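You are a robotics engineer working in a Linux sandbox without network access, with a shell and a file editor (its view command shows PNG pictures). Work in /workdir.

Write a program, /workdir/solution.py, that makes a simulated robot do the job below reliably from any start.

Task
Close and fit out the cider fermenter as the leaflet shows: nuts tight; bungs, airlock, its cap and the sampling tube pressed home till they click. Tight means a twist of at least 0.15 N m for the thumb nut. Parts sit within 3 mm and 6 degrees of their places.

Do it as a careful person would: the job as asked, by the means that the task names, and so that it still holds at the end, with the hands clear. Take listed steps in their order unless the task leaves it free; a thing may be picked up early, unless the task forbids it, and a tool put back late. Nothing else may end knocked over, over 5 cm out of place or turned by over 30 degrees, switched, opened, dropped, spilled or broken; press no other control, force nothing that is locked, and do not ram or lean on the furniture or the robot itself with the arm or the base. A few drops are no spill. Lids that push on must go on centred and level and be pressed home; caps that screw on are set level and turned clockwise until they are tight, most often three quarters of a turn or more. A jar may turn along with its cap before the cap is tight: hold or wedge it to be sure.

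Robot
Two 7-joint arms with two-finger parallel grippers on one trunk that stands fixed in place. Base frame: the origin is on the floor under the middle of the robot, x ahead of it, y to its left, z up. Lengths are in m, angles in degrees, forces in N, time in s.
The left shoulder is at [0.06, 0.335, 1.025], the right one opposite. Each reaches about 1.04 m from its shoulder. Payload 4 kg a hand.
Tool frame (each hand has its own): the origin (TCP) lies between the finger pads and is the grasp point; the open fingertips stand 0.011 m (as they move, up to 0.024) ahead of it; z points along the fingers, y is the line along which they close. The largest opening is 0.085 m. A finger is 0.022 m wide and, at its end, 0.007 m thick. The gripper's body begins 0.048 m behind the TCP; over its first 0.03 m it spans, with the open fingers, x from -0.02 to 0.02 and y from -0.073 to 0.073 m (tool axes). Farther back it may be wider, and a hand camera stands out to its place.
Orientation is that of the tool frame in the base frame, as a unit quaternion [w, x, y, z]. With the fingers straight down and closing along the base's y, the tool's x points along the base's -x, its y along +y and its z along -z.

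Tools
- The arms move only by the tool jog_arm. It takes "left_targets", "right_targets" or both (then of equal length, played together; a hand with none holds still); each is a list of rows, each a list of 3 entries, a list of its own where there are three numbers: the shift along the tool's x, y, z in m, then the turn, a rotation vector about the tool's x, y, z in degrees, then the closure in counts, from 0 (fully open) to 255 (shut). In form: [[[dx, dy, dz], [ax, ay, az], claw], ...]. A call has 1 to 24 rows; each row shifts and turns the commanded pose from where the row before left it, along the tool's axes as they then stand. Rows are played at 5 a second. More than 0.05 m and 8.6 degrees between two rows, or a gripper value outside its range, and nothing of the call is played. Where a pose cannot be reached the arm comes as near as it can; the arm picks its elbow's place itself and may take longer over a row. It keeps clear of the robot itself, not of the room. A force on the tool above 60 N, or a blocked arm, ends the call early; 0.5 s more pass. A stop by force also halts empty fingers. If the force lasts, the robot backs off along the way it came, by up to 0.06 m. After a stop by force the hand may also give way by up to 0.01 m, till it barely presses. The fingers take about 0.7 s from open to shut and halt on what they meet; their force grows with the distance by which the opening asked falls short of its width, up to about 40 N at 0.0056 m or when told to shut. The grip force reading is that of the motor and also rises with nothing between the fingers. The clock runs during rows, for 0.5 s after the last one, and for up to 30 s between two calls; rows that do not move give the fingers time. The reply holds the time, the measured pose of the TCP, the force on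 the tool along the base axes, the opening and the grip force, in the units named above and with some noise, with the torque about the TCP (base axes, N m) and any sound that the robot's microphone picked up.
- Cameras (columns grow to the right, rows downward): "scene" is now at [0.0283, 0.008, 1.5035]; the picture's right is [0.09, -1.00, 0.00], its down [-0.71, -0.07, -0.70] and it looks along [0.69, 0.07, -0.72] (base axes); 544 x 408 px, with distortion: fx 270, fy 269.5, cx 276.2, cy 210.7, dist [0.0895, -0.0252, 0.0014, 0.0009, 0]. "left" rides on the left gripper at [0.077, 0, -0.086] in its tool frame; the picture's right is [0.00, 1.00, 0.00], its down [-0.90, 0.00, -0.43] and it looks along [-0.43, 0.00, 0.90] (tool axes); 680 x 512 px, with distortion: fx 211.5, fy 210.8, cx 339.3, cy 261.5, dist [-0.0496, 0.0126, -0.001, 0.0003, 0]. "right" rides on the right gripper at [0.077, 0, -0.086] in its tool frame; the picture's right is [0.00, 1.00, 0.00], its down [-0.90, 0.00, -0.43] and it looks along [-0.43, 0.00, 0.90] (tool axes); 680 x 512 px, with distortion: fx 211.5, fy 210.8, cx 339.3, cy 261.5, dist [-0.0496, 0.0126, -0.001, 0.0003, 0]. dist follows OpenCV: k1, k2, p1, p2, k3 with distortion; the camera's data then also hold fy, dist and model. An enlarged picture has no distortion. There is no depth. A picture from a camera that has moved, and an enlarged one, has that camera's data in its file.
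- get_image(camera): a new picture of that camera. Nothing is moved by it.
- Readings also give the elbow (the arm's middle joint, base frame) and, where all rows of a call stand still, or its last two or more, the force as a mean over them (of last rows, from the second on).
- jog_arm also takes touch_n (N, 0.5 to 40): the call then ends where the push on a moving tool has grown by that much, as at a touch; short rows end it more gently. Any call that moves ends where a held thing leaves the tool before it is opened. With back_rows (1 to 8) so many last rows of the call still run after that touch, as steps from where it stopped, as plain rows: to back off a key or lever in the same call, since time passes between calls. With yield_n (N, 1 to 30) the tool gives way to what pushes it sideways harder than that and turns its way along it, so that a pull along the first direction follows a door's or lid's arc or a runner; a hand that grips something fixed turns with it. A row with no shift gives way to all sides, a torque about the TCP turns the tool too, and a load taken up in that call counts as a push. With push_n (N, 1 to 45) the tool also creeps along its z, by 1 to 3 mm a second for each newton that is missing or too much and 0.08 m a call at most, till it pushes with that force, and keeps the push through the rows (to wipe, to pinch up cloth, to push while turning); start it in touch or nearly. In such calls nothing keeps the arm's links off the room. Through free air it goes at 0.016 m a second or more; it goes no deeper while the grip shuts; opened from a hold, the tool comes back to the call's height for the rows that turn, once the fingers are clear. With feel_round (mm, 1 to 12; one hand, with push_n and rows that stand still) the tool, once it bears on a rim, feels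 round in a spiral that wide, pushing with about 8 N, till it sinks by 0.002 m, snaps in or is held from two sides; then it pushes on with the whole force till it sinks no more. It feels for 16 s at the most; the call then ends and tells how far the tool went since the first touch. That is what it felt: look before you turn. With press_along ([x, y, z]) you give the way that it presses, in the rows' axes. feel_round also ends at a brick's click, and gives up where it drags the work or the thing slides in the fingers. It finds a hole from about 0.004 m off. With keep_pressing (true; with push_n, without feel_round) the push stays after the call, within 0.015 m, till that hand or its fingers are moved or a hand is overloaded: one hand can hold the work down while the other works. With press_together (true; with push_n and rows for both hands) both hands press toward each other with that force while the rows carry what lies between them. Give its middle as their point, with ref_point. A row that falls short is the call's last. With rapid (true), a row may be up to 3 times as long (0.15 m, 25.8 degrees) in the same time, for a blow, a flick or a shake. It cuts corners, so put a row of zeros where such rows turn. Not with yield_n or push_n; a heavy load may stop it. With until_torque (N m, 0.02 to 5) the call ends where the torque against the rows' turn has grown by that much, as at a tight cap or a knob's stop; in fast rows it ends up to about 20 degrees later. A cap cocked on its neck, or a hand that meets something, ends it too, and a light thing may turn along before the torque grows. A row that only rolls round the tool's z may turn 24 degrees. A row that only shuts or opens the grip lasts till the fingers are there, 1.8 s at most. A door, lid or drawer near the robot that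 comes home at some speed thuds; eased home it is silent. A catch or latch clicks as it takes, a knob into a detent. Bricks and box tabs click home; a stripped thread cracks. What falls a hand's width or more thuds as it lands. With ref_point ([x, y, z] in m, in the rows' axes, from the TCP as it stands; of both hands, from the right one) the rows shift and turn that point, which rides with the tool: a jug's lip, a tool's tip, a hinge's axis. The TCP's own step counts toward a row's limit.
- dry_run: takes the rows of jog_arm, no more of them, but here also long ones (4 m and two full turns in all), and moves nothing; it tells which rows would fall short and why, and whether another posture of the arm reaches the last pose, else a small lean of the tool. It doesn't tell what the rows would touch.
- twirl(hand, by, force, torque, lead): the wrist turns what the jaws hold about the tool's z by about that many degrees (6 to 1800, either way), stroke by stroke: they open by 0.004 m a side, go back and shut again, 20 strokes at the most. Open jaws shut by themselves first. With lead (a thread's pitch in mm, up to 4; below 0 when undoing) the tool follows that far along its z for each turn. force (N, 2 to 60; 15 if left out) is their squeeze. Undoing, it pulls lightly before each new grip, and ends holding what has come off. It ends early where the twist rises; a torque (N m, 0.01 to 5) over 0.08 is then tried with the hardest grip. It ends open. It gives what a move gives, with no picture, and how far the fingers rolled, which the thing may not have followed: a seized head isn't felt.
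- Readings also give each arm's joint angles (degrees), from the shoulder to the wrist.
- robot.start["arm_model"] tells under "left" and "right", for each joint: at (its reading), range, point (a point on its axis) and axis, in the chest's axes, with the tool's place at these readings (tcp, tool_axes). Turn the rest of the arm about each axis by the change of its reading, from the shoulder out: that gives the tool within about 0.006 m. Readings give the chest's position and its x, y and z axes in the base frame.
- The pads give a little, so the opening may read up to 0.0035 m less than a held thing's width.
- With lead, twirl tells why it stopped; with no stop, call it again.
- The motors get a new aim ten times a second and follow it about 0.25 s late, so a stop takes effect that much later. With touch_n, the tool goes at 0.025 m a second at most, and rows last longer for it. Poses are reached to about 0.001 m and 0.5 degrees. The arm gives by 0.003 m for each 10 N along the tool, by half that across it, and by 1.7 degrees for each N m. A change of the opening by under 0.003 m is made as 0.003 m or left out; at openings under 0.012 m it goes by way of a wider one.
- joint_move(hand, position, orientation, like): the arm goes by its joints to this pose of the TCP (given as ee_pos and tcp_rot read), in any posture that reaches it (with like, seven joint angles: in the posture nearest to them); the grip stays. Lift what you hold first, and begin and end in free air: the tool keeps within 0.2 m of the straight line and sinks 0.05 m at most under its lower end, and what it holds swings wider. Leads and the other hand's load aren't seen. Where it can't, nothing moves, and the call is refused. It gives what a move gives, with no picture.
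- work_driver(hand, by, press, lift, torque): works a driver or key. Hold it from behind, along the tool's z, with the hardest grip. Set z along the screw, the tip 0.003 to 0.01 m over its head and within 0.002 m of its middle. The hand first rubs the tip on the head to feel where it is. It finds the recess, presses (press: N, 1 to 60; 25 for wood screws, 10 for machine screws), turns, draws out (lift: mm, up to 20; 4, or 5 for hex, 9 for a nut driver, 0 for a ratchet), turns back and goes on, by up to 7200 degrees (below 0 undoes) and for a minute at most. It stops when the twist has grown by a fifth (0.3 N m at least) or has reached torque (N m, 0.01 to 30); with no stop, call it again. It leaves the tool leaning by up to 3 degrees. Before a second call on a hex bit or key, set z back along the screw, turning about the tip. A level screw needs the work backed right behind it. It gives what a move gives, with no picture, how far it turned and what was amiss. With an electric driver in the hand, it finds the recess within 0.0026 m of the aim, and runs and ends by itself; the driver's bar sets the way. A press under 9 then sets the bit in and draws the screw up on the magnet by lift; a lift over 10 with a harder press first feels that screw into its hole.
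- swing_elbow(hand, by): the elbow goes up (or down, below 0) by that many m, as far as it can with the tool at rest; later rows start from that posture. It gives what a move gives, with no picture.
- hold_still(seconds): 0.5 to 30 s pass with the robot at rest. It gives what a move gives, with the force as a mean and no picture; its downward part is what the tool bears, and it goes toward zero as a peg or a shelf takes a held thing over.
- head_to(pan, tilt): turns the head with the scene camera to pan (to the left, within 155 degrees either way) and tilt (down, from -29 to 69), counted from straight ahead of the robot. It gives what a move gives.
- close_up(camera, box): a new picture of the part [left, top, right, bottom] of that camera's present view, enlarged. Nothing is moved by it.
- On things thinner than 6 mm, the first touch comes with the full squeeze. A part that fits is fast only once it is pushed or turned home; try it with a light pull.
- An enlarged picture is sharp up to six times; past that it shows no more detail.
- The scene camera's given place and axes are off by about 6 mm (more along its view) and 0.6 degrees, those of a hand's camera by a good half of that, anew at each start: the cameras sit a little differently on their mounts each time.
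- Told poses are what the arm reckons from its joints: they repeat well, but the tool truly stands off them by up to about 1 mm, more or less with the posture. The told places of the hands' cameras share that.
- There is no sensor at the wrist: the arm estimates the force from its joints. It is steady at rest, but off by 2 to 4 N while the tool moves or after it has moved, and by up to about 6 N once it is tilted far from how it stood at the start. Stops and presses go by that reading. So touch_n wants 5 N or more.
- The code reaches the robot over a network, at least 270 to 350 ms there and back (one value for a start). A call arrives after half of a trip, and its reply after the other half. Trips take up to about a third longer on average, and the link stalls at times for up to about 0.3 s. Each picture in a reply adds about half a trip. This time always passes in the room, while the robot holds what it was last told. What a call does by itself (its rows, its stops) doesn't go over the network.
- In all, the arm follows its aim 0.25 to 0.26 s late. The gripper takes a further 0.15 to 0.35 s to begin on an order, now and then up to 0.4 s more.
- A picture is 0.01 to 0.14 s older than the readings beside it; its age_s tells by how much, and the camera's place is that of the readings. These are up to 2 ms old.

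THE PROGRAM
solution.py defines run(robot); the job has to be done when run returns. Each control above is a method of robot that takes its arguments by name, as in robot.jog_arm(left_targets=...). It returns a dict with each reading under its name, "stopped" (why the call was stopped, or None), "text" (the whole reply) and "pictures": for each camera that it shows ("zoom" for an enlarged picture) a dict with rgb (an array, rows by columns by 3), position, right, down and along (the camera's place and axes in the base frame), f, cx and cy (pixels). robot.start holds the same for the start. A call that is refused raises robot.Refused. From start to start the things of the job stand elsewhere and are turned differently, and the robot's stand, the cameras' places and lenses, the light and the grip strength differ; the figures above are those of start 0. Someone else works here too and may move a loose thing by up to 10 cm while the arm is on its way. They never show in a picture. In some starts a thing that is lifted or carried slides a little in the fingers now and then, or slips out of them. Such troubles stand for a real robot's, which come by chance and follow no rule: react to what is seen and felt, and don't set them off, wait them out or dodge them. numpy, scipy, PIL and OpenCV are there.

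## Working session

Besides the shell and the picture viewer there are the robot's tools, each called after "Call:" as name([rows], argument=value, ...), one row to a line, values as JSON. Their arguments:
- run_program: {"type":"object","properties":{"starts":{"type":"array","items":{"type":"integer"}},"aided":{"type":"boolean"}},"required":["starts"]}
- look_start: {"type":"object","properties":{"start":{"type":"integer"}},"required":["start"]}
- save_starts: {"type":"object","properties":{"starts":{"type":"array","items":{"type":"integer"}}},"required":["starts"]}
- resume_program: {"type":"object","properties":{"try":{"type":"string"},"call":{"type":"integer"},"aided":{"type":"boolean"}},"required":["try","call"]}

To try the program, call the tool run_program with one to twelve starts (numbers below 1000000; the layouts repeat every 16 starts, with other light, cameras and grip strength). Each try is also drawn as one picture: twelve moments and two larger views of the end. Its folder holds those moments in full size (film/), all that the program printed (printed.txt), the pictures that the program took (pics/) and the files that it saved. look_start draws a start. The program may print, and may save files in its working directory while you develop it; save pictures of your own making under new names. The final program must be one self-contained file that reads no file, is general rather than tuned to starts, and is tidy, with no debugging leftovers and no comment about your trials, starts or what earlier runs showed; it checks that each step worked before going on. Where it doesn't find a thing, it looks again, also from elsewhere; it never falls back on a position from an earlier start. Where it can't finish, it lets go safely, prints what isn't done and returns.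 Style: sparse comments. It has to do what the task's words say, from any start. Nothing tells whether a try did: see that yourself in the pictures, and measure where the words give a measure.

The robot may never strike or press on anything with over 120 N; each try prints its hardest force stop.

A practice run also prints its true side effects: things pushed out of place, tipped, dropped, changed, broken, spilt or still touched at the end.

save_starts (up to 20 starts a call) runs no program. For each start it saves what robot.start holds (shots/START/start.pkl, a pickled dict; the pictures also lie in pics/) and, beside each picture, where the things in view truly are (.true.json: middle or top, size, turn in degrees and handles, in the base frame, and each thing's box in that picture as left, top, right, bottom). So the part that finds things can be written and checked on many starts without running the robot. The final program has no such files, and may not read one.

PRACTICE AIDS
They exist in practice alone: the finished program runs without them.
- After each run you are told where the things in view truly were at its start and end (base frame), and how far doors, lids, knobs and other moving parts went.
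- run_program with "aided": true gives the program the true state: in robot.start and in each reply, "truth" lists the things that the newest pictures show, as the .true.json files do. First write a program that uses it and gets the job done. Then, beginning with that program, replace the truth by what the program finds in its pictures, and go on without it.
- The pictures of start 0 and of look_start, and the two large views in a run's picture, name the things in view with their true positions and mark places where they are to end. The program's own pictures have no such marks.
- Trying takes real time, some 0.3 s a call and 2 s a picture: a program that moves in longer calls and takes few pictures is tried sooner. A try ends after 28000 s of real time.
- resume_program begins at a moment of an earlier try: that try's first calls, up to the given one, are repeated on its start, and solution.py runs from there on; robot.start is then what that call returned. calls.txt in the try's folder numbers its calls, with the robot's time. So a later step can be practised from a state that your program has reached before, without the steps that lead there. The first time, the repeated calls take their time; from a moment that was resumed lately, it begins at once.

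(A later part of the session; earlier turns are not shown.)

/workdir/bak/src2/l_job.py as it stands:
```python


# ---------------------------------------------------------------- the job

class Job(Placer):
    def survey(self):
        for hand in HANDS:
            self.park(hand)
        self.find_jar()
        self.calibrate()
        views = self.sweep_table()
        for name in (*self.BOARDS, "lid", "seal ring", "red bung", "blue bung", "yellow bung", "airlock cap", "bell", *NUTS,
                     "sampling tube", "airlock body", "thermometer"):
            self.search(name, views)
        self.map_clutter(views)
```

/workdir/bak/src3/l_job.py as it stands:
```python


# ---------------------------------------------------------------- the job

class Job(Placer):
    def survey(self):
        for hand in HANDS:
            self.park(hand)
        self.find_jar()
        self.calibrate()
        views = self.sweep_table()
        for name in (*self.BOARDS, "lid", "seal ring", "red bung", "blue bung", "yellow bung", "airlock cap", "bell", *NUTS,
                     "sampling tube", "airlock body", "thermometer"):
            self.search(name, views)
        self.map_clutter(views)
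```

```bash
cd /workdir && cat src/j_hands.py
```

```text
# ---------------------------------------------------------------- taking things

class Hands(Eyes):
    """Takes parts from where they lie and passes them from hand to hand."""

    def __init__(self, robot):
        super().__init__(robot)
        self.fittings, self.widths = make_fittings(), {}

    def home(self, name):
        fitting = self.fittings[name]
        return self.things[fitting.parent].T @ fitting.at

    def final_grips(self, name):
        """The grips by which a part can be put in its place, and their faults."""
        fitting = self.fittings[name]
        grips = Grips.on_bands(self.shapes[name], fitting.bands)
        grips = grips.only(grips.lowest() > fitting.keep)
        grips.cost += (angle(grips.G[:, :3, 2], -UP) / fitting.lean) ** 2
        return grips

    def at_home(self, hand, name, grips):
        thing, lift = Thing(name, self.shapes[name], shifted(self.home(name), UP * max(self.fittings[name].drop, 0.001))), UP * (self.fittings[name].entry + 0.03)
        return Site(self, hand, grips, thing, lift, lambda P: self.table, (name,))

    def at_rest(self, hand, name, grips):
        thing = self.things[name]
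        sunk = np.clip((thing.points[:, 2] - self.floor(thing.points, 0)).min(), -0.002, 0.002)
        return Site(self, hand, grips, thing, UP * (self.rise(name) + 0.02), lambda P: self.floor(P) + sunk, (name,))

    def rise(self, name):
        """How far a thing has to go straight up before it is free of what it stands in."""
        thing, others = self.things[name], self.obstacles(name)
        points = thing.points
        near = others[cKDTree(points[:, :2]).query(others[:, :2], distance_upper_bound=0.004)[0] < 1]
        near = near[near[:, 2] < points[:, 2].max()]
        return np.clip(near[:, 2].max(initial=0) - points[:, 2].min(), 0.004, 0.1) + 0.01

    def meeting(self, giver, name, G, width, offers):
        """How the other hand can take over a part held by the grip G: cost, grip, width, the part's pose, both postures."""
        taker, (grips, ranks) = OTHER[giver], offers
        cloud, found = apply(G, Gripper(width).skin()), []
        for cost, k, _ in ranks:
            hand, others = Gripper(grips.width[k] + 2 * PLAY, tip=fingertip(grips.width[k])), SPINS @ grips.G[k]
            tight = [hand.tightness(apply(inv(B), cloud), 1.2) for B in others]
            found += [(cost + tight[s], others[s], grips.width[k]) for s in np.argsort(tight)[:2] if tight[s] < np.inf]
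        best = (np.inf,)
        for cost, B, span in sorted(found, key=lambda f: f[0])[:6]:
            places = self.dice.uniform([0.56, -0.3, 0.12], [0.72, 0.3, 0.36], (1500, 3)) + UP * self.table
            T = pose(Rotation.random(len(places), random_state=self.dice).as_matrix(), places) @ inv(G)
            T = T[((T @ G)[:, 1, 2] * SIDE[giver] < 0.2) & ((T @ B)[:, 1, 2] * SIDE[taker] < 0.2)]
            (giving, a), (taking, b) = self.arms[giver].solve(T @ G), self.arms[taker].solve(T @ B)
            costs = cost + a + b + 3 * ((T @ G)[:, 2, 3] - self.table)
            rooms = {hand: self.room_for(hand, without=(name,), alone=True) for hand in HANDS}
            for k in np.argsort(costs)[:60]:
                if costs[k] < best[0]:
                    (P, r), (Q, s) = self.balls(giver, giving[k, None], fingers=False), self.balls(taker, taking[k, None], fingers=False)
                    room = min(rooms[giver](giving[k, None], 0.05), rooms[taker](taking[k, None], 0.05))
                    ends = apply(T[k], self.shapes[name].skin(0.004))
                    if room > 0.035 and (cdist(P[0], Q[0]) - r[:, None] - s).min() > 0.012 and cdist(ends[::9], self.obstacles(name)[::9]).min() > 0.035:
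                        best = (costs[k], B, span, T[k], giving[k], taking[k])
        return best

    def offers(self, hand, name):
        grips = self.final_grips(name)
        return grips, ranked(grips, [self.at_home(hand, name, grips)], tries=14, patience=14)

    def choose(self, name):
        """Cost, hand, grip, width and posture for taking a part, and whether it then has to change hands."""
        fitting, options = self.fittings[name], [(np.inf,)]
        grips = self.final_grips(name)
        for hand in HANDS:
            for cost, k, (rest, _) in ranked(grips, [self.at_rest(hand, name, grips), self.at_home(hand, name, grips)])[:1]:
                options.append((cost, hand, inv(self.things[name].T) @ rest[1], grips.width[k], rest[2], False))
        if min(o[0] for o in options) > 7 and self.shapes[name].round:
            grips = Grips.on_bands(self.shapes[name], fitting.bands + fitting.spares)
            for hand in HANDS:
                ranks = ranked(grips, [self.at_rest(hand, name, grips)], tries=40, patience=40)
                offers, passed = ranks and self.offers(OTHER[hand], name), 0
                for cost, k, (rest,) in ranks:
                    G = inv(self.things[name].T) @ rest[1]
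                    more = self.meeting(hand, name, G, grips.width[k], offers)[0]
                    options.append((cost + 0.6 * more + 2, hand, G, grips.width[k], rest[2], True))
                    passed += more < np.inf
                    if passed > 1:
                        break
        return min(options, key=lambda o: o[0])

    def choose_any(self, name):
        """The like for a part that is only to be put down elsewhere."""
        fitting, shape, options = self.fittings[name], self.shapes[name], [(np.inf,)]
        grips = Grips.on_bands(shape, fitting.bands + fitting.spares)
        if shape.height > 0.05:
            grips.cost += np.maximum(np.abs(angle(grips.G[:, :3, 2], -UP) - 75) / 10 - 2, 0) ** 2
        for hand in HANDS:
            for cost, k, (rest,) in ranked(grips, [self.at_rest(hand, name, grips)])[:1]:
                options.append((cost, hand, inv(self.things[name].T) @ rest[1], grips.width[k], rest[2], False))
        return min(options, key=lambda o: o[0])

    def stand_off(self, hand, poses, joints):
        """Travels to the first of these poses at which the arm has room, or else to the roomiest."""
        postures, cost = self.arms[hand].solve(poses, joints)
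        room = self.room_for(hand, True)(postures)
        room[np.isinf(cost) | (np.abs(postures - joints).max(1) > 60)] = -1
        k = np.argmax(np.minimum(room, 0.018))
        if room[k] < -0.01:
            raise Trouble(f"the {hand} hand has no room to start from")
        self.travel(hand, poses[k], postures[k])

    def close_in(self, hand, thing, G, width, joints):
        """Brings the fingers to a pose on a thing, under the hand's own camera."""
        name, shape = thing.name, thing.shape
        self.open_to(hand, width + 2 * PLAY)
        self.stand_off(hand, np.array([backed(thing.T @ G, d) for d in (0.06, 0.08, 0.11, 0.14)]), joints)
        for back in (0.045, 0.03):
            self.settle(hand, backed(thing.T @ G, back))
            view = self.picture(hand, thing.points)
            self.screen([view], name)
            tilt = 0.5 if abs(thing.T[2, 2]) > 0.999 else 2
            ties = doubt((0.002, 0.002, 0.0006), 1)
            ties[3:, 3:] = doubt(1, tilt, 0.1 if shape.round else 1.5, thing.T[:3, :3])[3:, 3:]
            fits = [Fit(shape, shifted(thing.T, shift), [view], ties, slack=0.2) for shift in (0, best_shift(view, shape, thing.T, 0.004))]
            fit = max(fits, key=lambda f: f.share)
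            if fit.share < 0.3 or agreement(view, shape, fit.T[None], 0.002, True)[1] < 0.1:
                self.slide(hand, backed(self.tool(hand), 0.03))
                raise Trouble(f"the {name} is not where it was")
            moved, thing.T = norm(apply(fit.T, G[:3, 3]) - apply(thing.T, G[:3, 3])), fit.T
            if moved < 0.002:
                break
        self.settle(hand, backed(thing.T @ G, 0.025))
        self.slide(hand, thing.T @ G, step=0.003, touch_n=7)
        if norm(self.tool(hand)[:3, 3] - apply(thing.T, G[:3, 3])) > 0.003:
            self.slide(hand, backed(thing.T @ G, 0.06), step=0.02)
            raise Trouble(f"the fingers met something on their way to the {name}")

    def seize(self, hand, thing, G, width, joints):
        self.close_in(hand, thing, G, width, joints)
        self.open_to(hand, 0)
        self.held[hand], self.widths[hand] = Thing(thing.name, thing.shape, inv(G)), width
        if not self.holding(hand):
            self.let_go(hand)
            raise Trouble(f"the fingers missed the {thing.name}")

    def holding(self, hand):
        return max(0.6 * self.widths[hand] - 0.002, 0.0008) < self.gap(hand) < self.widths[hand] + 0.003

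    def let_go(self, hand, back=0.06):
        """Opens the fingers a little and draws them back the way they point."""
        self.open_to(hand, max(self.widths[hand], self.gap(hand)) + 2 * PLAY)
        self.held[hand] = None
        self.slide(hand, backed(self.tool(hand), back), step=0.015)

    def lift_out(self, hand, rise):
        """Lifts the load straight up, and then on by the roomiest way."""
        first = shifted(self.tool(hand), UP * rise)
        ways = np.vstack([UP, *[-sight(np.arange(0, 360, 45.0), np.full(8, slant)) for slant in (30, 60)]])
        poses = shifted(np.tile(first, (len(ways), 4, 1, 1)), ways[:, None] * np.linspace(0.015, 0.06, 4)[:, None])
        joints, cost = self.arms[hand].solve(poses, self.joints(hand))
        room = np.where(np.isinf(cost), -0.05, self.room_for(hand)(joints)).reshape(-1, 4)
        best = np.argmax(np.minimum(room, 0.025) @ (4, 3, 2, 2) + 0.02 * ways[:, 2])
        reply = self.slide(hand, first, step=0.008)
        return reply if reply["stopped"] else self.slide(hand, poses[best, -1], step=0.015)

    def check_load(self, hand):
        if not self.holding(hand):
            raise Trouble(f"the {self.held[hand].name} slipped out of the fingers")

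    def take(self, name, plan):
        _, hand, G, width, joints, passing = plan
        rise = self.rise(name)
        self.seize(hand, self.things[name], G, width, joints)
        del self.things[name]
        self.lift_out(hand, rise)
        self.check_load(hand)
        return self.pass_over(hand) if passing else hand

    def fetch(self, name):
        """Takes a part from where it lies; returns the hand that then holds it fit for its place.

        A part that lies awkwardly is first put down anew, and a neighbour in the way is put aside."""
        for limit in (8, 12, 30):
            self.locate(name)
            plan = self.choose(name)
            if plan[0] < limit:
                return self.take(name, plan)
            moved, shift = name, self.choose_any(name)
            if shift[0] > 8:
                moved = self.blocker(name, plan[0])
                if moved:
                    self.locate(moved)
                    shift = self.choose_any(moved)
            if moved and shift[0] < 12:
                self.put_down(self.take(moved, shift))
            elif plan[0] < np.inf:
                return self.take(name, plan)
            else:
                break
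        raise Trouble(f"no grip on the {name} is free and in reach")

    def blocker(self, name, cost):
        """A loose neighbour without which the part would be easier to take."""
        apart = {n: norm(t.middle - self.things[name].middle) for n, t in self.things.items() if n in self.fittings and n not in (name, *self.fitted)}
        for other in sorted((n for n in apart if apart[n] < 0.16), key=apart.get)[:3]:
            thing = self.things.pop(other)
            helps = self.choose(name)[0] < cost - 3
            self.things[other] = thing
            if helps:
                return other

    def put_down(self, hand):
        """Lays the load on a free spot: upright if it can stand so, and else with its top towards the arm."""
        load, arm, count = self.held[hand], self.arms[hand], 6000
        shape, tips = load.shape, [90] if load.shape.height > 0.05 else [0, 90, 180] if load.shape.round and not load.shape.hollow else [0]
        tips = self.dice.choice(tips, count).astype(float)
        R = rot(UP, self.dice.uniform(0, 360, count)) @ rot([0, 1, 0], tips) @ rot(UP, self.dice.uniform(0, 360, count))
        T = pose(R, self.dice.uniform([0.58, -0.55, 0], [0.82, 0.55, 0], (count, 3)) - R @ shape.middle)
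        T = T[angle((T @ inv(load.T))[:, :3, 2], -UP) < 55]
        points, tips = apply(T, shape.skin(0.004)[::len(shape.skin(0.004)) // 60 + 1]), angle(T[:, :3, 2], UP)
        floor, cloud = self.floor(points, 0.02).max(1), self.obstacles(load.name)
        T[:, 2, 3] += floor - points[..., 2].min(1)
        apart = cKDTree(cloud[cloud[:, 2] > self.floor(cloud) + 0.003, :2]).query(points[..., :2])[0].min(1)
        tools = T @ inv(load.T)
        joints, cost = arm.solve(shifted(tools, UP * 0.05))
        cost += arm.solve(tools)[1] + 3 * np.maximum(1 - apart / 0.1, 0) + (angle(tools[:, :3, 2], -UP) / 40) ** 2
        cost += tips / 60 + np.sin(np.radians(tips)) * angle(T[:, :3, 2], arm.shoulder - T[:, :3, 3]) / 45
        low = apply(tools, Gripper(self.widths[hand] + 2 * PLAY).corners.reshape(-1, 3))[..., 2].min(1) - floor
        cost[(floor > self.floor(points, -0.02).min(1)) | (apart < 0.03) | (low < -0.006)] = np.inf
        cost += 200 * np.maximum(0.001 - low, 0)
        ranks = np.argsort(cost)[:min(np.isfinite(cost).sum(), 100)]
        ranks = ranks[self.room_for(hand, True)(joints[ranks]) > 0.02] if len(ranks) else ranks
        if not len(ranks):
            raise Trouble(f"there is no place to put the {load.name} down")
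        self.travel(hand, shifted(tools[ranks[0]], UP * 0.05), joints[ranks[0]])
        self.check_load(hand)
        self.slide(hand, shifted(tools[ranks[0]], UP * 0.02), step=0.01)
        self.slide(hand, shifted(tools[ranks[0]], UP * -0.002), step=0.002, touch_n=6)
        self.release(hand)

    def release(self, hand, back=0.05):
        """Leaves the load where it is."""
        load = self.held[hand]
        self.things[load.name] = Thing(load.name, load.shape, self.tool(hand) @ load.T)
        if back:
            self.let_go(hand, back)
        self.held[hand], self.claims[hand] = None, []

    def pass_over(self, giver):
        taker, load = OTHER[giver], self.held[giver]
        plan = self.meeting(giver, load.name, inv(load.T), self.widths[giver], self.offers(taker, load.name))
        if plan[0] == np.inf:
            raise Trouble(f"the {load.name} cannot change hands")
        _, B, width, T, giving, taking = plan
        self.travel(giver, T @ inv(load.T), giving)
        self.check_load(giver)
        self.open_to(taker, MAX_GAP)
        thing, views = Thing(load.name, load.shape, self.tool(giver) @ load.T), []
        for _ in range(2):
            views.append(self.watch(taker, thing, (30, 60, 90), [0.2, 0.25], load.shape.radius + 0.02, views))
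        thing.T = self.gauge(giver, views + self.pictures([giver], thing.points)).T
        self.seize(taker, thing, B, width, taking)
        self.let_go(giver, 0.07)
        self.check_load(taker)
        return taker

    def gauge(self, hand, views, shift=0.0, known=False):
        """Finds how the load sits in the fingers; the hand may have moved a little since a view was taken."""
        load, tool, views = self.held[hand], self.tool(hand), [copy.copy(view) for view in views]
        first = shifted(tool @ load.T, shift)
        for view in views:
            moved = tool @ inv(view.hands[HANDS.index(hand)][1])
            view.T, view.hands = moved @ view.T, [(shape, moved @ T) for shape, T in view.hands]
        self.screen(views, load.name)
        ties = doubt((0.002, 0.0008, 0.002), np.array([1.5, 8, 2]), None, tool[:3, :3])

        def fitted(T, ties):
            return Fit(load.shape, T, views, ties, (2, 1.2, 0.7, 0.5, 0.4, 0.4), slack=0.3, count=250)

        def best():
            return max(fits, key=lambda f: f.share_from(pivot))

        fits, pivot = [fitted(first, ties * (12 if known else 1))], apply(tool, 0.008 * UP)
        if not known or best().share < 0.45:
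            fits.append(fitted(home_in(load.shape, first, views, 0.003), ties))
        if best().share < 0.45:
            swung = [turned(first, rot(tool[:3, 1], a), pivot) for a in (0.0, -12.0, 12.0, -25.0, 25.0)]
            fits += [fitted(home_in(load.shape, T, views, 0.007), ties) for T in swung]
        if not known and load.shape.height > 0.05:
            T, axes = best().T, heading(np.arange(0, 360, 60.0))
            fits += [fitted(turned(T, rot(T[:3, :3] @ axis, a), pivot), ties) for a in (2.0, 4.0) for axis in axes]
        fit = best()
        if fit.share < 0.3:
            raise Trouble(f"the {load.name} could not be made out in the fingers")
        load.T = inv(tool) @ fit.T
        return fit
```

```bash
cd /workdir && cat src/k_place.py src/l_job.py
```

```text
# ---------------------------------------------------------------- putting things in their places

NUT_TORQUE = 0.25


class Placer(Hands):
    """Lines a held part up with its place, under both hands' cameras, and puts it in."""

    def register(self, views, *without):
        """Lines the views up with the jar and what is on it."""
        names = [n for n in ("jar", *self.fitted) if n not in without]
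        first = self.things["jar"].T
        group = Group([(self.shapes[n], inv(first) @ self.things[n].T) for n in names])
        self.screen(views, *names)
        for view in views:
            view.screens += [(load.shape, view.hands[HANDS.index(hand)][1] @ load.T) for hand, load in self.held.items() if load]
        fit = Fit(group, first, views, doubt((0.001, 0.001, 0.0002), 0.03, 0.5), slack=3, count=400)
        if fit.share < 0.45:
            loose = doubt((0.02, 0.02, 0.0002), 0.03, 5)
            fits = [Fit(group, first @ pose(rot(UP, a)), views, loose, (5, 3, 2, 1.2, 0.7, 0.5), 3, search=0.015, count=400) for a in (0, -5, 5)]
            fit = max([fit] + [f for f in fits if f.share > fit.share + 0.1], key=lambda f: f.share)
        if fit.share < 0.3:
            raise Trouble("the jar could not be made out")
        fit.shifts = [T[:3, 3] - view.eye for T, view in zip(fit.poses, views)]
        for name in ("jar", *self.fitted):
            self.things[name].T = fit.T @ inv(first) @ self.things[name].T
        return fit.keep()

    def aim(self, hand, height):
        """The tool pose that puts the load so high above its place."""
        load = self.held[hand]
        now, goal = self.aims[hand] @ load.T, shifted(self.home(load.name), UP * height)
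        if load.shape.round:
            goal[:3, :3] = align(now[:3, 2], goal[:3, 2]) @ now[:3, :3]
        return goal @ inv(load.T)

    def offset(self, name):
        """How far a part is beside its place and above it, and how much it is tilted or turned."""
        hand = next((h for h in HANDS if self.held[h] and self.held[h].name == name), None)
        off = inv(self.home(name)) @ (self.tool(hand) @ self.held[hand].T if hand else self.things[name].T)
        return norm(off[:2, 3]), off[2, 3], angle(off[:3, 2], UP) if self.shapes[name].round else np.degrees(norm(rotvec(off[:3, :3])))

    def height(self, hand):
        return self.offset(self.held[hand].name)[1]

    def is_in(self, name):
        """Whether a part is in its place as far as it goes without pressing or screwing."""
        fitting, (aside, above, tilt) = self.fittings[name], self.offset(name)
        depth = min(fitting.entry - 0.0012, fitting.rest + 0.012) if fitting.rest else fitting.drop + 0.002
        return above < depth and aside < 0.002 + 0.05 * fitting.entry and tilt < 6

    def way_home(self, hand):
        """Cost, tool pose and posture that put the load in its place as it is held."""
        load = self.held[hand]
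        grips = Grips(inv(load.T)[None], np.array([self.widths[hand]]), np.zeros(1), np.zeros(1, int))
        return self.at_home(hand, load.name, grips).best(0, 0.5)

    def bring(self, hand):
        """Carries the load to just above its place."""
        load = self.held[hand]
        cost, tool, joints = self.way_home(hand)
        if cost == np.inf:
            raise Trouble(f"the {load.name} cannot be put in as it is held")
        over = shifted(tool, UP * (self.fittings[load.name].entry + 0.012))
        starts = np.array([shifted(backed(over, b), UP * h) for b, h in ((0, 0.03), (0.02, 0.02), (0.03, 0.04), (0.05, 0.06))])
        self.claims[hand] = list(self.arms[hand].solve(np.array([tool, over, backed(tool, 0.05)]), joints)[0])
        self.make_way(OTHER[hand])
        self.stand_off(hand, starts, joints)
        self.check_load(hand)
        self.settle(hand, over)

    def make_way(self, hand):
        if self.room_for(hand)(self.joints(hand)[None])[0] < self.MARGIN:
            claims, self.claims[OTHER[hand]] = self.claims[OTHER[hand]], []
            self.park(hand)
            self.claims[OTHER[hand]] = claims

    def sights(self, name, height):
        """The middle and the size of what has to be seen of a part at that height above its place."""
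        shape, home = self.shapes[name], self.home(name)
        points = np.vstack([apply(shifted(home, UP * height), shape.skin(0.004)), apply(home, UP * self.fittings[name].entry)])
        middle = (points.min(0) + points.max(0)) / 2
        return middle, max(norm(points - middle).max() + 0.015, 0.04)

    def measure(self, hand, views, known=True, older=()):
        """Finds the load and its place in the same views; returns how far its foot was off and how unsure that still is."""
        self.check_load(hand)
        load, before, place = self.held[hand], self.held[hand].T, self.register(views)
        fit = self.gauge(hand, [*views, *older], 0 if known else place.shifts[0], known)
        lever = np.hstack([np.eye(3), np.cross(fit.T[:3, :3] @ -load.shape.middle, np.eye(3))])[:2]
        unsure = np.sqrt(np.linalg.eigvalsh(lever @ fit.spread @ lever.T).max())
        change = inv(before) @ load.T
        self.note(load.name, place, fit, change, views, unsure)
        return norm(change[:2, 3]) + 0.02 * norm(rotvec(change[:3, :3])), unsure

    def line_up(self, hand, used):
        """Looks at the load and its place, from other sides than those used before, till the one hangs right above the other."""
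        load, watcher = self.held[hand], OTHER[hand]
        entry = self.fittings[load.name].entry
        target, spread = self.sights(load.name, entry + 0.01)
        near, older, move = max(0.17, 2.1 * spread), [], True
        self.open_to(watcher, MAX_GAP)
        for turn in range(5):
            views = self.pictures([hand], target, spread)
            if move:
                thing, unlike = Thing(load.name, load.shape, self.tool(hand) @ load.T), older or views + used
                views.append(self.watch(watcher, thing, (40, 52, 64), [near, near + 0.05, near + 0.11], spread, unlike, target))
            else:
                views.append(self.picture(watcher, target, spread))
            change, unsure = self.measure(hand, views, not move, older)
            self.settle(hand, self.aim(hand, entry + 0.005))
            move = turn == 1 and (unsure > 0.0004 or entry > 0.05 or bool(used))
            if move:
                older = views[-1:]
            elif turn and change < 0.0007:
                break
        return older + views[-1:]

    def glance(self, hand):
        with suppress(Trouble):
            self.measure(hand, self.pictures((hand, OTHER[hand]), *self.sights(self.held[hand].name, self.height(hand))))
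        self.check_load(hand)

    def lower(self, hand):
        """Lowers the load till it is in its place or bears on something."""
        fitting = self.fittings[self.held[hand].name]
        for _ in range(3):
            before = self.height(hand)
            self.slide(hand, self.aim(hand, fitting.drop or -0.002), step=0.0015, touch_n=6)
            self.check_load(hand)
            if self.height(hand) < fitting.drop + fitting.rest + 0.001 or self.height(hand) > before - 0.001:
                break

    def enter(self, hand):
        """Puts the load into its place as far as it goes without force."""
        name, used = self.held[hand].name, []
        for _ in range(3):
            used = self.line_up(hand, used)
            self.lower(hand)
            self.glance(hand)
            print("   entered", name, np.round(np.array(self.offset(name)) * (1000, 1000, 1), 1))
            if self.is_in(name):
                return
            self.draw_out(hand)
        raise Trouble(f"the {name} does not go in")

    def draw_out(self, hand):
        rise = self.fittings[self.held[hand].name].entry + 0.012 - self.height(hand)
        self.slide(hand, shifted(self.aims[hand], UP * max(rise, 0)), step=0.005)

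    def bear_down(self, hand, push, rows=10):
        along = self.tool(hand)[:3, :3].T @ -UP
        return self.play(hand, self.still(hand, rows), push_n=push, yield_n=2, press_along=along.tolist())

    def press(self, hand, room):
        """Pushes straight down, harder and harder, till something clicks or the tool has gone that far."""
        start = self.tool(hand)[2, 3]
        for push in (10, 15, 20, 25, 30, 35, 40, 45, 45):
            reply = self.bear_down(hand, push)
            print("   press", push, self.force(hand), round((start - self.tool(hand)[2, 3]) * 1000, 1), round(room * 1000, 1), tail(reply))
            if self.clicked or reply["stopped"] or start - self.tool(hand)[2, 3] > room:
                break
        self.bear_down(hand, 1.5, 14)

    def thumb(self, name):
        """Presses a part home with the fingertips."""
        thing, (level, gap) = self.things[name], self.fittings[name].pressed
        tilts = np.array([0, 5, -5, 10, -10, 15, -15, 20, -20, 27, -27, 35, -35.0])
        R = np.array([tool_axes(0.0, tilt) for tilt in tilts])
        edges = np.column_stack([-min(gap, 0.011) * np.sign(R[:, 2, 0].round(3)), 0 * tilts, 0 * tilts + fingertip(gap)])
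        G = pose(R, UP * (level + 0.005) - np.einsum("kij,kj->ki", R, edges))
        grips = Grips(G, np.full(len(G), gap - 2 * PLAY), (tilts / 15) ** 2, np.arange(len(G)))
        options = [(cost, hand, site[1], site[2]) for hand in HANDS
                   for cost, _, (site,) in ranked(grips, [Site(self, hand, grips, thing, UP * 0.02, self.floor, (name,))])]
        if not options:
            raise Trouble(f"the {name} cannot be reached to press it")
        _, hand, tool, joints = min(options, key=lambda o: o[0])
        self.close_in(hand, thing, inv(thing.T) @ tool, gap - 2 * PLAY, joints)
        self.slide(hand, shifted(self.aims[hand], UP * -0.01), step=0.0015, touch_n=6)
        self.press(hand, self.offset(name)[1] + 0.006)
        self.slide(hand, shifted(self.aims[hand], UP * 0.012), backed(shifted(self.aims[hand], UP * 0.012), 0.04), step=0.01)

    def upright_grips(self, name):
        """Hand, pose and posture to hold a nut on its stud as upright as the arms reach."""
        place, found = self.things[name].T[:3, 3] + UP * (0.005 + fingertip(0.027)), []
        for hand in HANDS:
            arm = self.arms[hand]
            for lean in range(9):
                R = tool_axes(azimuth(place - arm.shoulder), float(lean)) @ rot(UP, np.arange(-90, 91, 30.0))
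                joints, cost = arm.solve(pose(R, place))
                if arm.slack(backed(pose(R[0], place), 0.03)) > 0.004:
                    found.append((cost.min() + lean / 2, hand, pose(R[cost.argmin()], place), joints[cost.argmin()]))
        if min((f[0] for f in found), default=np.inf) == np.inf:
            raise Trouble(f"the {name} is out of reach")
        return min(found, key=lambda f: f[0])[1:]

    def screw(self, hand, name):
        """Turns a nut that sits on its stud till it is tight."""
        if hand is None or angle(self.tool(hand)[:3, 2], -UP) > 6:
            if hand:
                self.release(hand)
            hand, tool, joints = self.upright_grips(name)
            self.seize(hand, self.things[name], inv(self.things[name].T) @ tool, 0.027, joints)
        self.release(hand, 0)
        self.claims[hand] = [self.joints(hand) * (1, 1, 1, 1, 1, 1, 0) + (0, 0, 0, 0, 0, 0, q) for q in range(-150, 151, 60)]
        self.make_way(OTHER[hand])
        rolled, top = 0, self.tool(hand)[2, 3] - self.offset(name)[1]
        while rolled < 3600:
            reply = self.call("twirl", hand=hand, by=1800, force=20, torque=NUT_TORQUE, lead=1.0)
            self.aims[hand] = self.tool(hand)
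            print("   twirl", tail(reply), round((self.tool(hand)[2, 3] - top) * 1000, 1), round(angle(self.tool(hand)[:3, 2], -UP), 1))
            rolled += max(abs(reply.get("fingers rolled", 600)), 400)
            if "stopped" in reply["text"]:
                break
        self.claims[hand] = []
        self.let_go(hand, 0.035)
        return "rose to the torque" in reply["text"]

    def inspect(self, name, views):
        """Looks how a part sits in its place; tells whether it was seen there."""
        shape = self.shapes[name]
        self.register(views, name)
        self.screen(views, name)
        home, ties = self.home(name), doubt(0.003, 3, 0.1 if shape.round else 1)
        starts = [shifted(home, UP * z) for z in (0, 0.003, 0.007)] + [self.things[name].T] * (name in self.things)
        fit = max((Fit(shape, T, views, ties, (2, 1.2, 0.7, 0.5, 0.4), slack=0.3, count=250) for T in starts), key=lambda f: f.share)
        colour = np.sum([np.hstack(agreement(view, shape, fit.T[None], 0.002, True)[1:]) for view in views], 0)
        self.things[name] = Thing(name, shape, fit.T)
        print("   inspect", name, [v.n for v in views], np.round(fit.shares, 2), np.round(colour, 2), np.round(np.array(self.offset(name)) * (1000, 1000, 1), 1))
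        self.note(name, None, fit, np.eye(4), views, 0)
        return fit.share > 0.35 and colour[0] > 0.3 * colour[1]

    def is_home(self, name):
        """Checks a part's seat from where the hands are and, if that leaves doubt, from two sides."""
        shape, home = self.shapes[name], self.home(name)
        target = apply(home, UP * (shape.height + self.fittings[name].entry) / 2)
        spread = max(min(shape.radius, 0.1) + 0.02, 0.04)
        for careful in (False, True):
            views = [] if careful else self.pictures(HANDS, target, spread)
            near = max(0.17, 2.1 * spread)
            while len(views) < 1 + careful:
                views.append(self.watch(self.free_hand(target), Thing(name, shape, home), (45, 57, 68), [near, near + 0.06], spread, views, target))
            seen = False
            with suppress(Trouble):
                seen = self.inspect(name, views)
            if seen and np.all(np.abs(self.offset(name)) < np.array([0.002, 0.002, 4]) * (1.25 if careful else 1)):
                return True
        if not seen:
            self.things.pop(name, None)
            self.find(name, target)
        return False


# ---------------------------------------------------------------- the job

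class Job(Placer):
    """Goes through the leaflet's steps, and tries a step again where it fails."""

    ATTEMPTS = 6

    def survey(self):
        for hand in HANDS:
            self.park(hand)
        self.find_jar()
        self.calibrate()
        views = self.sweep_table()
        for name in (*self.BOARDS, "lid", "seal ring", "red bung", "blue bung", "yellow bung", "airlock cap", "bell", *NUTS,
                     "sampling tube", "airlock body", "thermometer"):
            self.search(name, views)
        self.map_clutter(views)
        for name in self.BOARDS:
            if name not in self.things:
                self.find(name)

    def share_out_nuts(self):
        """Gives each stud the nut that gets there more easily."""
        if all(name in self.things for name in NUTS):
            costs = []
            for _ in range(2):
                costs.append(sum(min(self.choose(name)[0], 20) for name in NUTS))
                self.swap_nuts()
            if costs[1] < costs[0]:
                self.swap_nuts()

    def swap_nuts(self):
        first, second = (self.things[name] for name in NUTS)
        first.T, second.T = second.T, first.T

    def holder(self):
        return next((hand for hand in HANDS if self.held[hand]), None)

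    def install(self, name):
        fitting, hand = self.fittings[name], self.holder()
        if not ((hand or name in self.things) and self.is_in(name) and (hand or fitting.rest)):
            hand = hand or self.fetch(name)
            if self.way_home(hand)[0] == np.inf:
                hand = self.pass_over(hand)
            print(name, hand, self.gap(hand), "lean", round(angle(self.tool(hand)[:3, 2], -UP)), self.state["time"])
            self.bring(hand)
            self.clicked = False
            self.enter(hand)
        if name in NUTS:
            if not self.screw(hand, name):
                self.is_home(name)
                raise Trouble(f"the {name} did not get tight")
        elif hand:
            if fitting.pressed and not self.clicked:
                self.press(hand, self.height(hand) + 0.004)
            self.release(hand)
        if fitting.pressed and not self.clicked:
            self.is_home(name)
            if self.is_in(name):
                self.thumb(name)
        if not self.is_home(name):
            raise Trouble(f"the {name} does not sit in its place")
        if fitting.pressed and not self.clicked:
            if self.strictness > 0.85:
                raise Trouble(f"the {name} has not clicked")
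            self.doubts.append(f"the {name} sits in its place, but no click was heard")
        off = inv(self.home(name)) @ self.things[name].T
        self.things[name].T = self.home(name) @ (pose(rot(UP, azimuth(off[:3, 0])), off[:3, 3] * (1, 1, 0)) if name == "lid" else np.eye(4))
        self.fitted.append(name)
        self.clicked = False

    def recover(self, name, afresh):
        """Gets the hands clear after a step went wrong, and finds out what became of their load."""
        for hand in HANDS:
            self.aims[hand], self.claims[hand] = self.tool(hand), []
        self.call("hold_still", seconds=1.0)
        lost = {}
        for hand in HANDS:
            load = self.held[hand]
            if load and (not self.holding(hand) or self.held[OTHER[hand]] and self.holding(OTHER[hand])):
                lost[load.name] = apply(self.tool(hand) @ load.T, load.shape.middle)
                self.let_go(hand, 0.04)
        hand = self.holder()
        if hand and not (self.held[hand].name == name and self.is_in(name)):
            if self.held[hand].name == name and self.offset(name)[0] < 0.02:
                self.draw_out(hand)
            if afresh or self.held[hand].name != name:
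                self.put_down(hand)
        for part, place in lost.items() if not hand else ():
            if part == name and norm((place - self.home(name)[:3, 3])[:2]) < 0.03:
                self.is_home(name)
            else:
                self.find(part, place)

    def persist(self, step, *parts):
        for attempt in range(self.ATTEMPTS):
            self.strictness = 1 - 0.1 * attempt
            try:
                if attempt:
                    with suppress(Trouble):
                        self.recover(*parts or [None], attempt % 2 == 0)
                return step(*parts)
            except (Trouble, ArithmeticError, LookupError, ValueError) as trouble:
                print(f"Trouble: {trouble}.")
                self.oops(trouble)
        raise Trouble("it failed too often")

    def wind_up(self):
        with suppress(Trouble):
            if self.holder():
                self.recover(None, True)
        for hand in HANDS:
            with suppress(Trouble):
                self.park(hand)

    def work(self):
        self.doubts = []
        try:
            self.persist(self.survey)
            for name in self.fittings:
                if name == NUTS[0]:
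                    self.share_out_nuts()
                self.persist(self.install, name)
        except Trouble as trouble:
            print(f"Giving up: {trouble}.")
        self.wind_up()
        left = [name for name in self.fittings if name not in self.fitted]
        print("Not done: " + ", ".join(left) + "." if left else "The fermenter is closed and fitted out.", *self.doubts, sep="\n")
```

```bash
cd /workdir && cat src/x_log.py src/x_dev.py src/x_t4.py off.py sub.py; ls runs | tail -20; nproc; free -m
```

```text
import json, os, time
np.set_printoptions(precision=4, suppress=True, linewidth=200)
_call=Rig.call
def _logged(self,name,**kw):
    n=self.__dict__['ncall']=self.__dict__.get('ncall',0)+1
    try: r=_call(self,name,**kw)
    except Refusal as e:
        self.ncall-=1
        open('log.txt','a').write(f'REFUSED {name} {e}\n'); raise
    with open('log.txt','a') as f:
        h=kw.get('hand') or ('left' if 'left_targets' in kw else 'right' if 'right_targets' in kw else None)
        o={k:(np.round(v,3).tolist() if not isinstance(v,(str,bool)) else v) for k,v in kw.items() if not k.endswith('_targets') and k not in('hand','orientation')}
        s=f'#{n} {name} {h or ""} {o}'
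        if h and 'time' in r:
            s+=f" rows={len(kw.get(h+'_targets',[]))} t={r['time']} p={r[h+'_ee_pos']} q={np.round(r[h+'_joint angles']).astype(int).tolist()} F={r[h+'_wrist_force']} M={r[h+'_wrist_torque']} gap={r[h+'_finger_gap']} gf={r[h+'_grip_force']}"
            s+=' | '+' ; '.join(l for l in r['text'].split('\n') if not l.startswith(('left_','right_','time','chest','head pan','left joints','right joints','truth')))
        f.write(s+'\n')
    if 'truth' in r: self.truth=r['truth']
    return r
Rig.call=_logged
def save_view(name,v):
    cv2.imwrite(name+'.png',v.rgb[:,:,::-1])
    json.dump(dict(position=v.eye.tolist(),right=v.T[:3,0].tolist(),down=v.T[:3,1].tolist(),along=v.T[:3,2].tolist(),f=v.f,cx=v.centre[0],cy=v.centre[1],camera=v.camera,
       hands=[[float(2*(s.centres[0,1]-s.halves[0,1])),T.tolist()] for s,T in v.hands],white=None if v.white is None else list(map(float,v.white))),open(name+'.json','w'))

_pic=Rig.picture
def _saved(self,*a,**k):
    v=_pic(self,*a,**k)
    if v is not None:
        json.dump(dict(position=v.eye.tolist(),right=v.T[:3,0].tolist(),down=v.T[:3,1].tolist(),along=v.T[:3,2].tolist(),f=v.f,cx=v.centre[0],cy=v.centre[1],camera=v.camera,
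          hands=[[float(2*(s.centres[0,1]-s.halves[0,1])),T.tolist()] for s,T in v.hands],white=None if v.white is None else list(map(float,v.white))),open(f'p{self.ncall:04d}.json','w'))
        cv2.imwrite(f'p{self.ncall:04d}.png',v.rgb[:,:,::-1],[cv2.IMWRITE_PNG_COMPRESSION,1]); v.n=self.ncall
    return v
Rig.picture=_saved
_try=Eyes.try_pose
def _tried(self,name,T,views,*a,**k):
    f=_try(self,name,T,views,*a,**k)
    if f and getattr(self,'table_done',True) and len(views)<6: open('log.txt','a').write(f'   try {name} {[v.n for v in views]} at {apply(f.T,f.shape.middle).round(4)} tilt {angle(f.T[:3,2],UP):.0f} share {f.share:.2f} col {f.colour:.2f} merit {f.merit:.2f}\n')
    return f
Eyes.try_pose=_tried

import builtins
def print(*a,**k):
    with open('out.txt','a') as f: builtins.print(*a,**{**k,'file':f})
    with open('log.txt','a') as f: builtins.print('>>',*a,**{**k,'file':f})
import pickle
def _note(self,tag,place,fit,off,views,unsure):
    if place: print(f"  p{[v.n for v in views]} place {np.round(place.shares,2)} sh {np.round(norm(np.array(place.shifts))*1000,1).tolist()} part {np.round(fit.shares,2)} off {np.round(off[:3,3]*1000,1)} {np.round(np.degrees(rotvec(off[:3,:3])),1)} u{unsure*1000:.2f}")
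    names=['jar',*self.fitted]; jar=self.things['jar'].T
    for v in views:
        n=f"p{v.n:04d}"
        im=v.rgb[:,:,::-1].copy()
        keep=v.screens; v.screens=keep+[(fit.shape,fit.T)]
        v.screens=v.hands+[(fit.shape,fit.T)]
        for u in outline(v,place.shape,place.T,400)[1] if place else (): cv2.circle(im,(int(u[0]*16),int(u[1]*16)),12,(255,255,0),-1,cv2.LINE_AA,4)
        v.screens=keep
        for u in outline(v,fit.shape,fit.T,250)[1]: cv2.circle(im,(int(u[0]*16),int(u[1]*16)),12,(255,0,255),-1,cv2.LINE_AA,4)
        cv2.imwrite(n+'_o.jpg',im)
Job.note=_note
def _oops(self,e):
    import traceback
    print('      at',' < '.join(f'{f.name}:{f.lineno}' for f in traceback.extract_tb(e.__traceback__)[:0:-1]),type(e).__name__,'call',self.ncall); self.troubles=getattr(self,'troubles',0)+1
    checkpoint(self,'trouble')
Job.oops=_oops
def _wrap(cls,n,show):
    f=getattr(cls,n)
    def w(self,*a,**k):
        r=f(self,*a,**k); print('  ',n,a[0] if a else '',show(self,a,r),'#',self.ncall); return r
    setattr(cls,n,w)
_plan=lambda s,a,r: f"c{r[0]:.1f} {r[1]} tilt {angle(r[2][:3,2],-UP):.0f} w{r[3]*1000:.0f} {'HO'*r[5]}" if len(r)>1 else 'none'
_wrap(Hands,'choose',_plan); _wrap(Hands,'choose_any',_plan); _wrap(Hands,'put_down',lambda s,a,r:''); _wrap(Hands,'pass_over',lambda s,a,r:s.gap(r))
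_wrap(Hands,'seize',lambda s,a,r:(a[1].name,s.gap(a[0]))); _wrap(Eyes,'find',lambda s,a,r:s.things[a[0]].middle); _wrap(Placer,'thumb',lambda s,a,r:s.clicked)
def _err(s,n):
    tn={'lid':'fermenter lid','first nut':'thumb nut','second nut':'thumb nut','bell':'airlock bell'}.get(n,n)
    c=[t for t in getattr(s,'truth',[]) if t['name']==tn]
    if not c or n not in s.things: return 'no truth'
    t=min(c,key=lambda t:norm(s.things[n].middle-t['centre'])); return f"err {((s.things[n].middle-t['centre'])*1000).round(1)} tilt {angle(s.things[n].T[:3,2],UP):.0f}/{t['tilt']}"
_wrap(Eyes,'locate',lambda s,a,r:f"{s.things[a[0]].middle.round(3)} m{r.merit:.2f} {_err(s,a[0])}")
_wrap(Placer,'is_home',lambda s,a,r:f"{r} {_err(s,a[0])}")
def checkpoint(g,tag):
    d={k:v for k,v in g.__dict__.items() if k not in('robot','shapes','posts','fittings','arms','things','held')}
    d['things']={n:t.T for n,t in g.things.items()}; d['held']={h:t and (t.name,t.T) for h,t in g.held.items()}
    d['start0']=g.start0
    json.dump(dict(t=g.state['time'],**{h:list(g.state[h+'_ee_pos']) for h in HANDS}),open(f'ck_{g.ncall}.txt','w'))
    d['state']={k:v for k,v in d['state'].items() if k!='pictures'}
    pickle.dump(d,open(f'ck_{g.ncall}.pkl','wb')); print(f'== checkpoint {tag}: call {g.ncall} t={g.state["time"]} cpu={time.process_time():.0f}',flush=True)
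def restore(robot):
    if robot.start['time']==0:
        g=Job(robot); g.start0=robot.start; return g,False
    import glob
    best,least=None,1e9
    for f in sorted(glob.glob('/workdir/runs/*/ck_*.pkl'),key=os.path.getmtime,reverse=True):
        m=f[:-3]+'txt'
        k=json.load(open(m)) if os.path.exists(m) else None
        if k and all(norm(np.array(k[h])-robot.start[h+'_ee_pos'])<0.006 for h in HANDS) and abs(k['t']-robot.start['time'])<8:
            e=sum(norm(np.array(k[h])-robot.start[h+'_ee_pos']) for h in HANDS)*1000+abs(k['t']-robot.start['time'])
            if e<least: best,least=f,e
    builtins.print(best,least,robot.start['time'],[robot.start[h+'_ee_pos'] for h in HANDS])
    d=pickle.load(open(best,'rb')); now=robot.start
    class R: start=d['start0']
    g=Job(R); g.robot=robot; th,he=d.pop('things'),d.pop('held'); g.__dict__.update(d); g.state=now
    g.doubts=d.get('doubts',[])
    if 'aims' not in d: g.aims={h:g.tool(h) for h in HANDS}
    g.things={n:Thing(n,g.shapes[n],T) for n,T in th.items()}; g.held={h:t and Thing(t[0],g.shapes[t[0]],t[1]) for h,t in he.items()}
    print('resumed',best,now['time'],d['state']['time'])
    return g,True
def show_truth(g,*names):
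    r=g.call('get_image',camera='scene')
    for t in r.get('truth',[]):
        if any(n in t['name'] for n in names): print('   truth',t['name'],t['centre'],t.get('yaw'),t.get('tilt'))

def tail(r): return ' ; '.join(l for l in r['text'].split('\n') if not l.startswith(('left_','right_','time','chest','head pan','left joints','right joints','truth')))
def run(robot):
    g,res=restore(robot)
    try: main(g,res)
    except Exception:
        checkpoint(g,'crash'); import traceback; builtins.print(''.join(traceback.format_exc().splitlines(True)[3:]).replace('  File "solution.py", ','').translate({94:None,126:None}))
def main(g,res):
    g.doubts=[]
    try:
        if not res or 'lid board' not in g.things: g.persist(g.survey); checkpoint(g,'survey')
        for name in g.fittings:
            if name in g.fitted: continue
            if name==NUTS[0] and not g.holder(): g.share_out_nuts()
            g.persist(g.install,name)
            checkpoint(g,name)
            if name==UNTIL: return
    except Trouble as e: print('GIVING UP',e)
    g.wind_up()
    builtins.print('fitted',len(g.fitted),'troubles',getattr(g,'troubles',0),g.doubts,'t',g.state['time'],'cpu',round(time.process_time()))
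UNTIL=None
import glob,json,pickle,sys,time
for f in sorted(glob.glob('/workdir/src/[a-m]_*.py')): exec(compile(open(f).read(),f,'exec'))
exec(open('/workdir/dev.py').read())
np.set_printoptions(precision=4,suppress=True,linewidth=200)
RUNS={s%16:f'runs/00{7 if s<40 else 8}_start{s}/' for s in range(32,48)}; RUNS[16]='runs/008_start53/'
NM={'cider fermenter':'jar','fermenter lid':'lid','airlock bell':'bell'}
def ldview(f,white=None):
    p=loadpic(f); c=p['camera']
    return View(c,p,np.eye(4),[(Gripper(g,h!=c),np.array(T)) for h,(g,T) in zip(HANDS,p['hands'])],p.get('white') if white is None else white)
class Mock:
    class Refused(Exception): pass
    def __init__(s,n): s.start=pickle.load(open(f'/workdir/shots/{n%16}/start.pkl','rb'))
def truth(s): return json.load(open(f'/workdir/sv/s{5 if s==16 else s}_truth.json'))
def survey(s):
    d=RUNS[s]; st=pickle.load(open(d+'state.pkl','rb'))
    g=Hands(Mock(5 if s==16 else s)); g.things['jar']=Thing('jar',g.shapes['jar'],st['jar2']); g.table=st['jar2'][2,3]
    V=[ldview(d+f'v{k:02d}') for k in range(st['first'],st['n'])]
    for v in V:
        v.T=v.T@inv(st['mounts'][v.camera])@st['mounts2'][v.camera]; v.white=st['whites2'][v.camera]
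    return g,V
def against(s,name,T,shape):
    tn={v:k for k,v in NM.items()}.get(name,name); tn='thumb nut' if name in NUTS else tn
    c=[t for t in truth(s) if t['name']==tn]
    if not c: return 'no truth'
    mid=apply(T,shape.middle); t=min(c,key=lambda t:norm(mid-t['centre']))
    e=(mid-t['centre'])*1000; tilt=angle(T[:3,2],UP)
    bad=norm(e)>4 or abs(tilt-t['tilt'])>10
    return f"err {e.round(1)} tilt {tilt:.0f}/{t['tilt']}"+('' if shape.round else f" yaw {azimuth(T[:3,0]):.0f}/{t['yaw']}")+('  <<<<<<<<' if bad else '')
def known(s,g):
    for n,T in pickle.load(open(f'/tmp/th{s}.pkl','rb')).items(): g.things[n]=Thing(n,g.shapes[n],T)

def load_ck(f):
    d=pickle.load(open(f,'rb'))
    class R:
        start=d['start0']
        class Refused(Exception): pass
    g=Job(R); th,he=d.pop('things'),d.pop('held'); g.__dict__.update(d)
    g.things={n:Thing(n,g.shapes[n],T) for n,T in th.items()}; g.held={h:t and Thing(t[0],g.shapes[t[0]],t[1]) for h,t in he.items()}
    return g
def sub(f,a,b,c=1):
    s=open('/workdir/src/'+f).read(); assert s.count(a)>=1,(f,a); open('/workdir/src/'+f,'w').write(s.replace(a,b) if c==0 else s.replace(a,b,c))
def cut(f,a,b,new):
    s=open('/workdir/src/'+f).read(); i=s.index(a); j=s.index(b,i) if b else len(s); open('/workdir/src/'+f,'w').write(s[:i]+new+s[j:])
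008_start43
008_start44
008_start45
008_start46
008_start47
008_start53
009_start0
009_start10
011_start0
018_start0
021_start0
024_start0
025_start10
025_start11
025_start13
025_start14
025_start2
025_start4
025_start5
025_start7
2
               total        used        free      shared  buff/cache   available
Mem:            3984         343        3493          13         372        3641
Swap:              0           0           0
```

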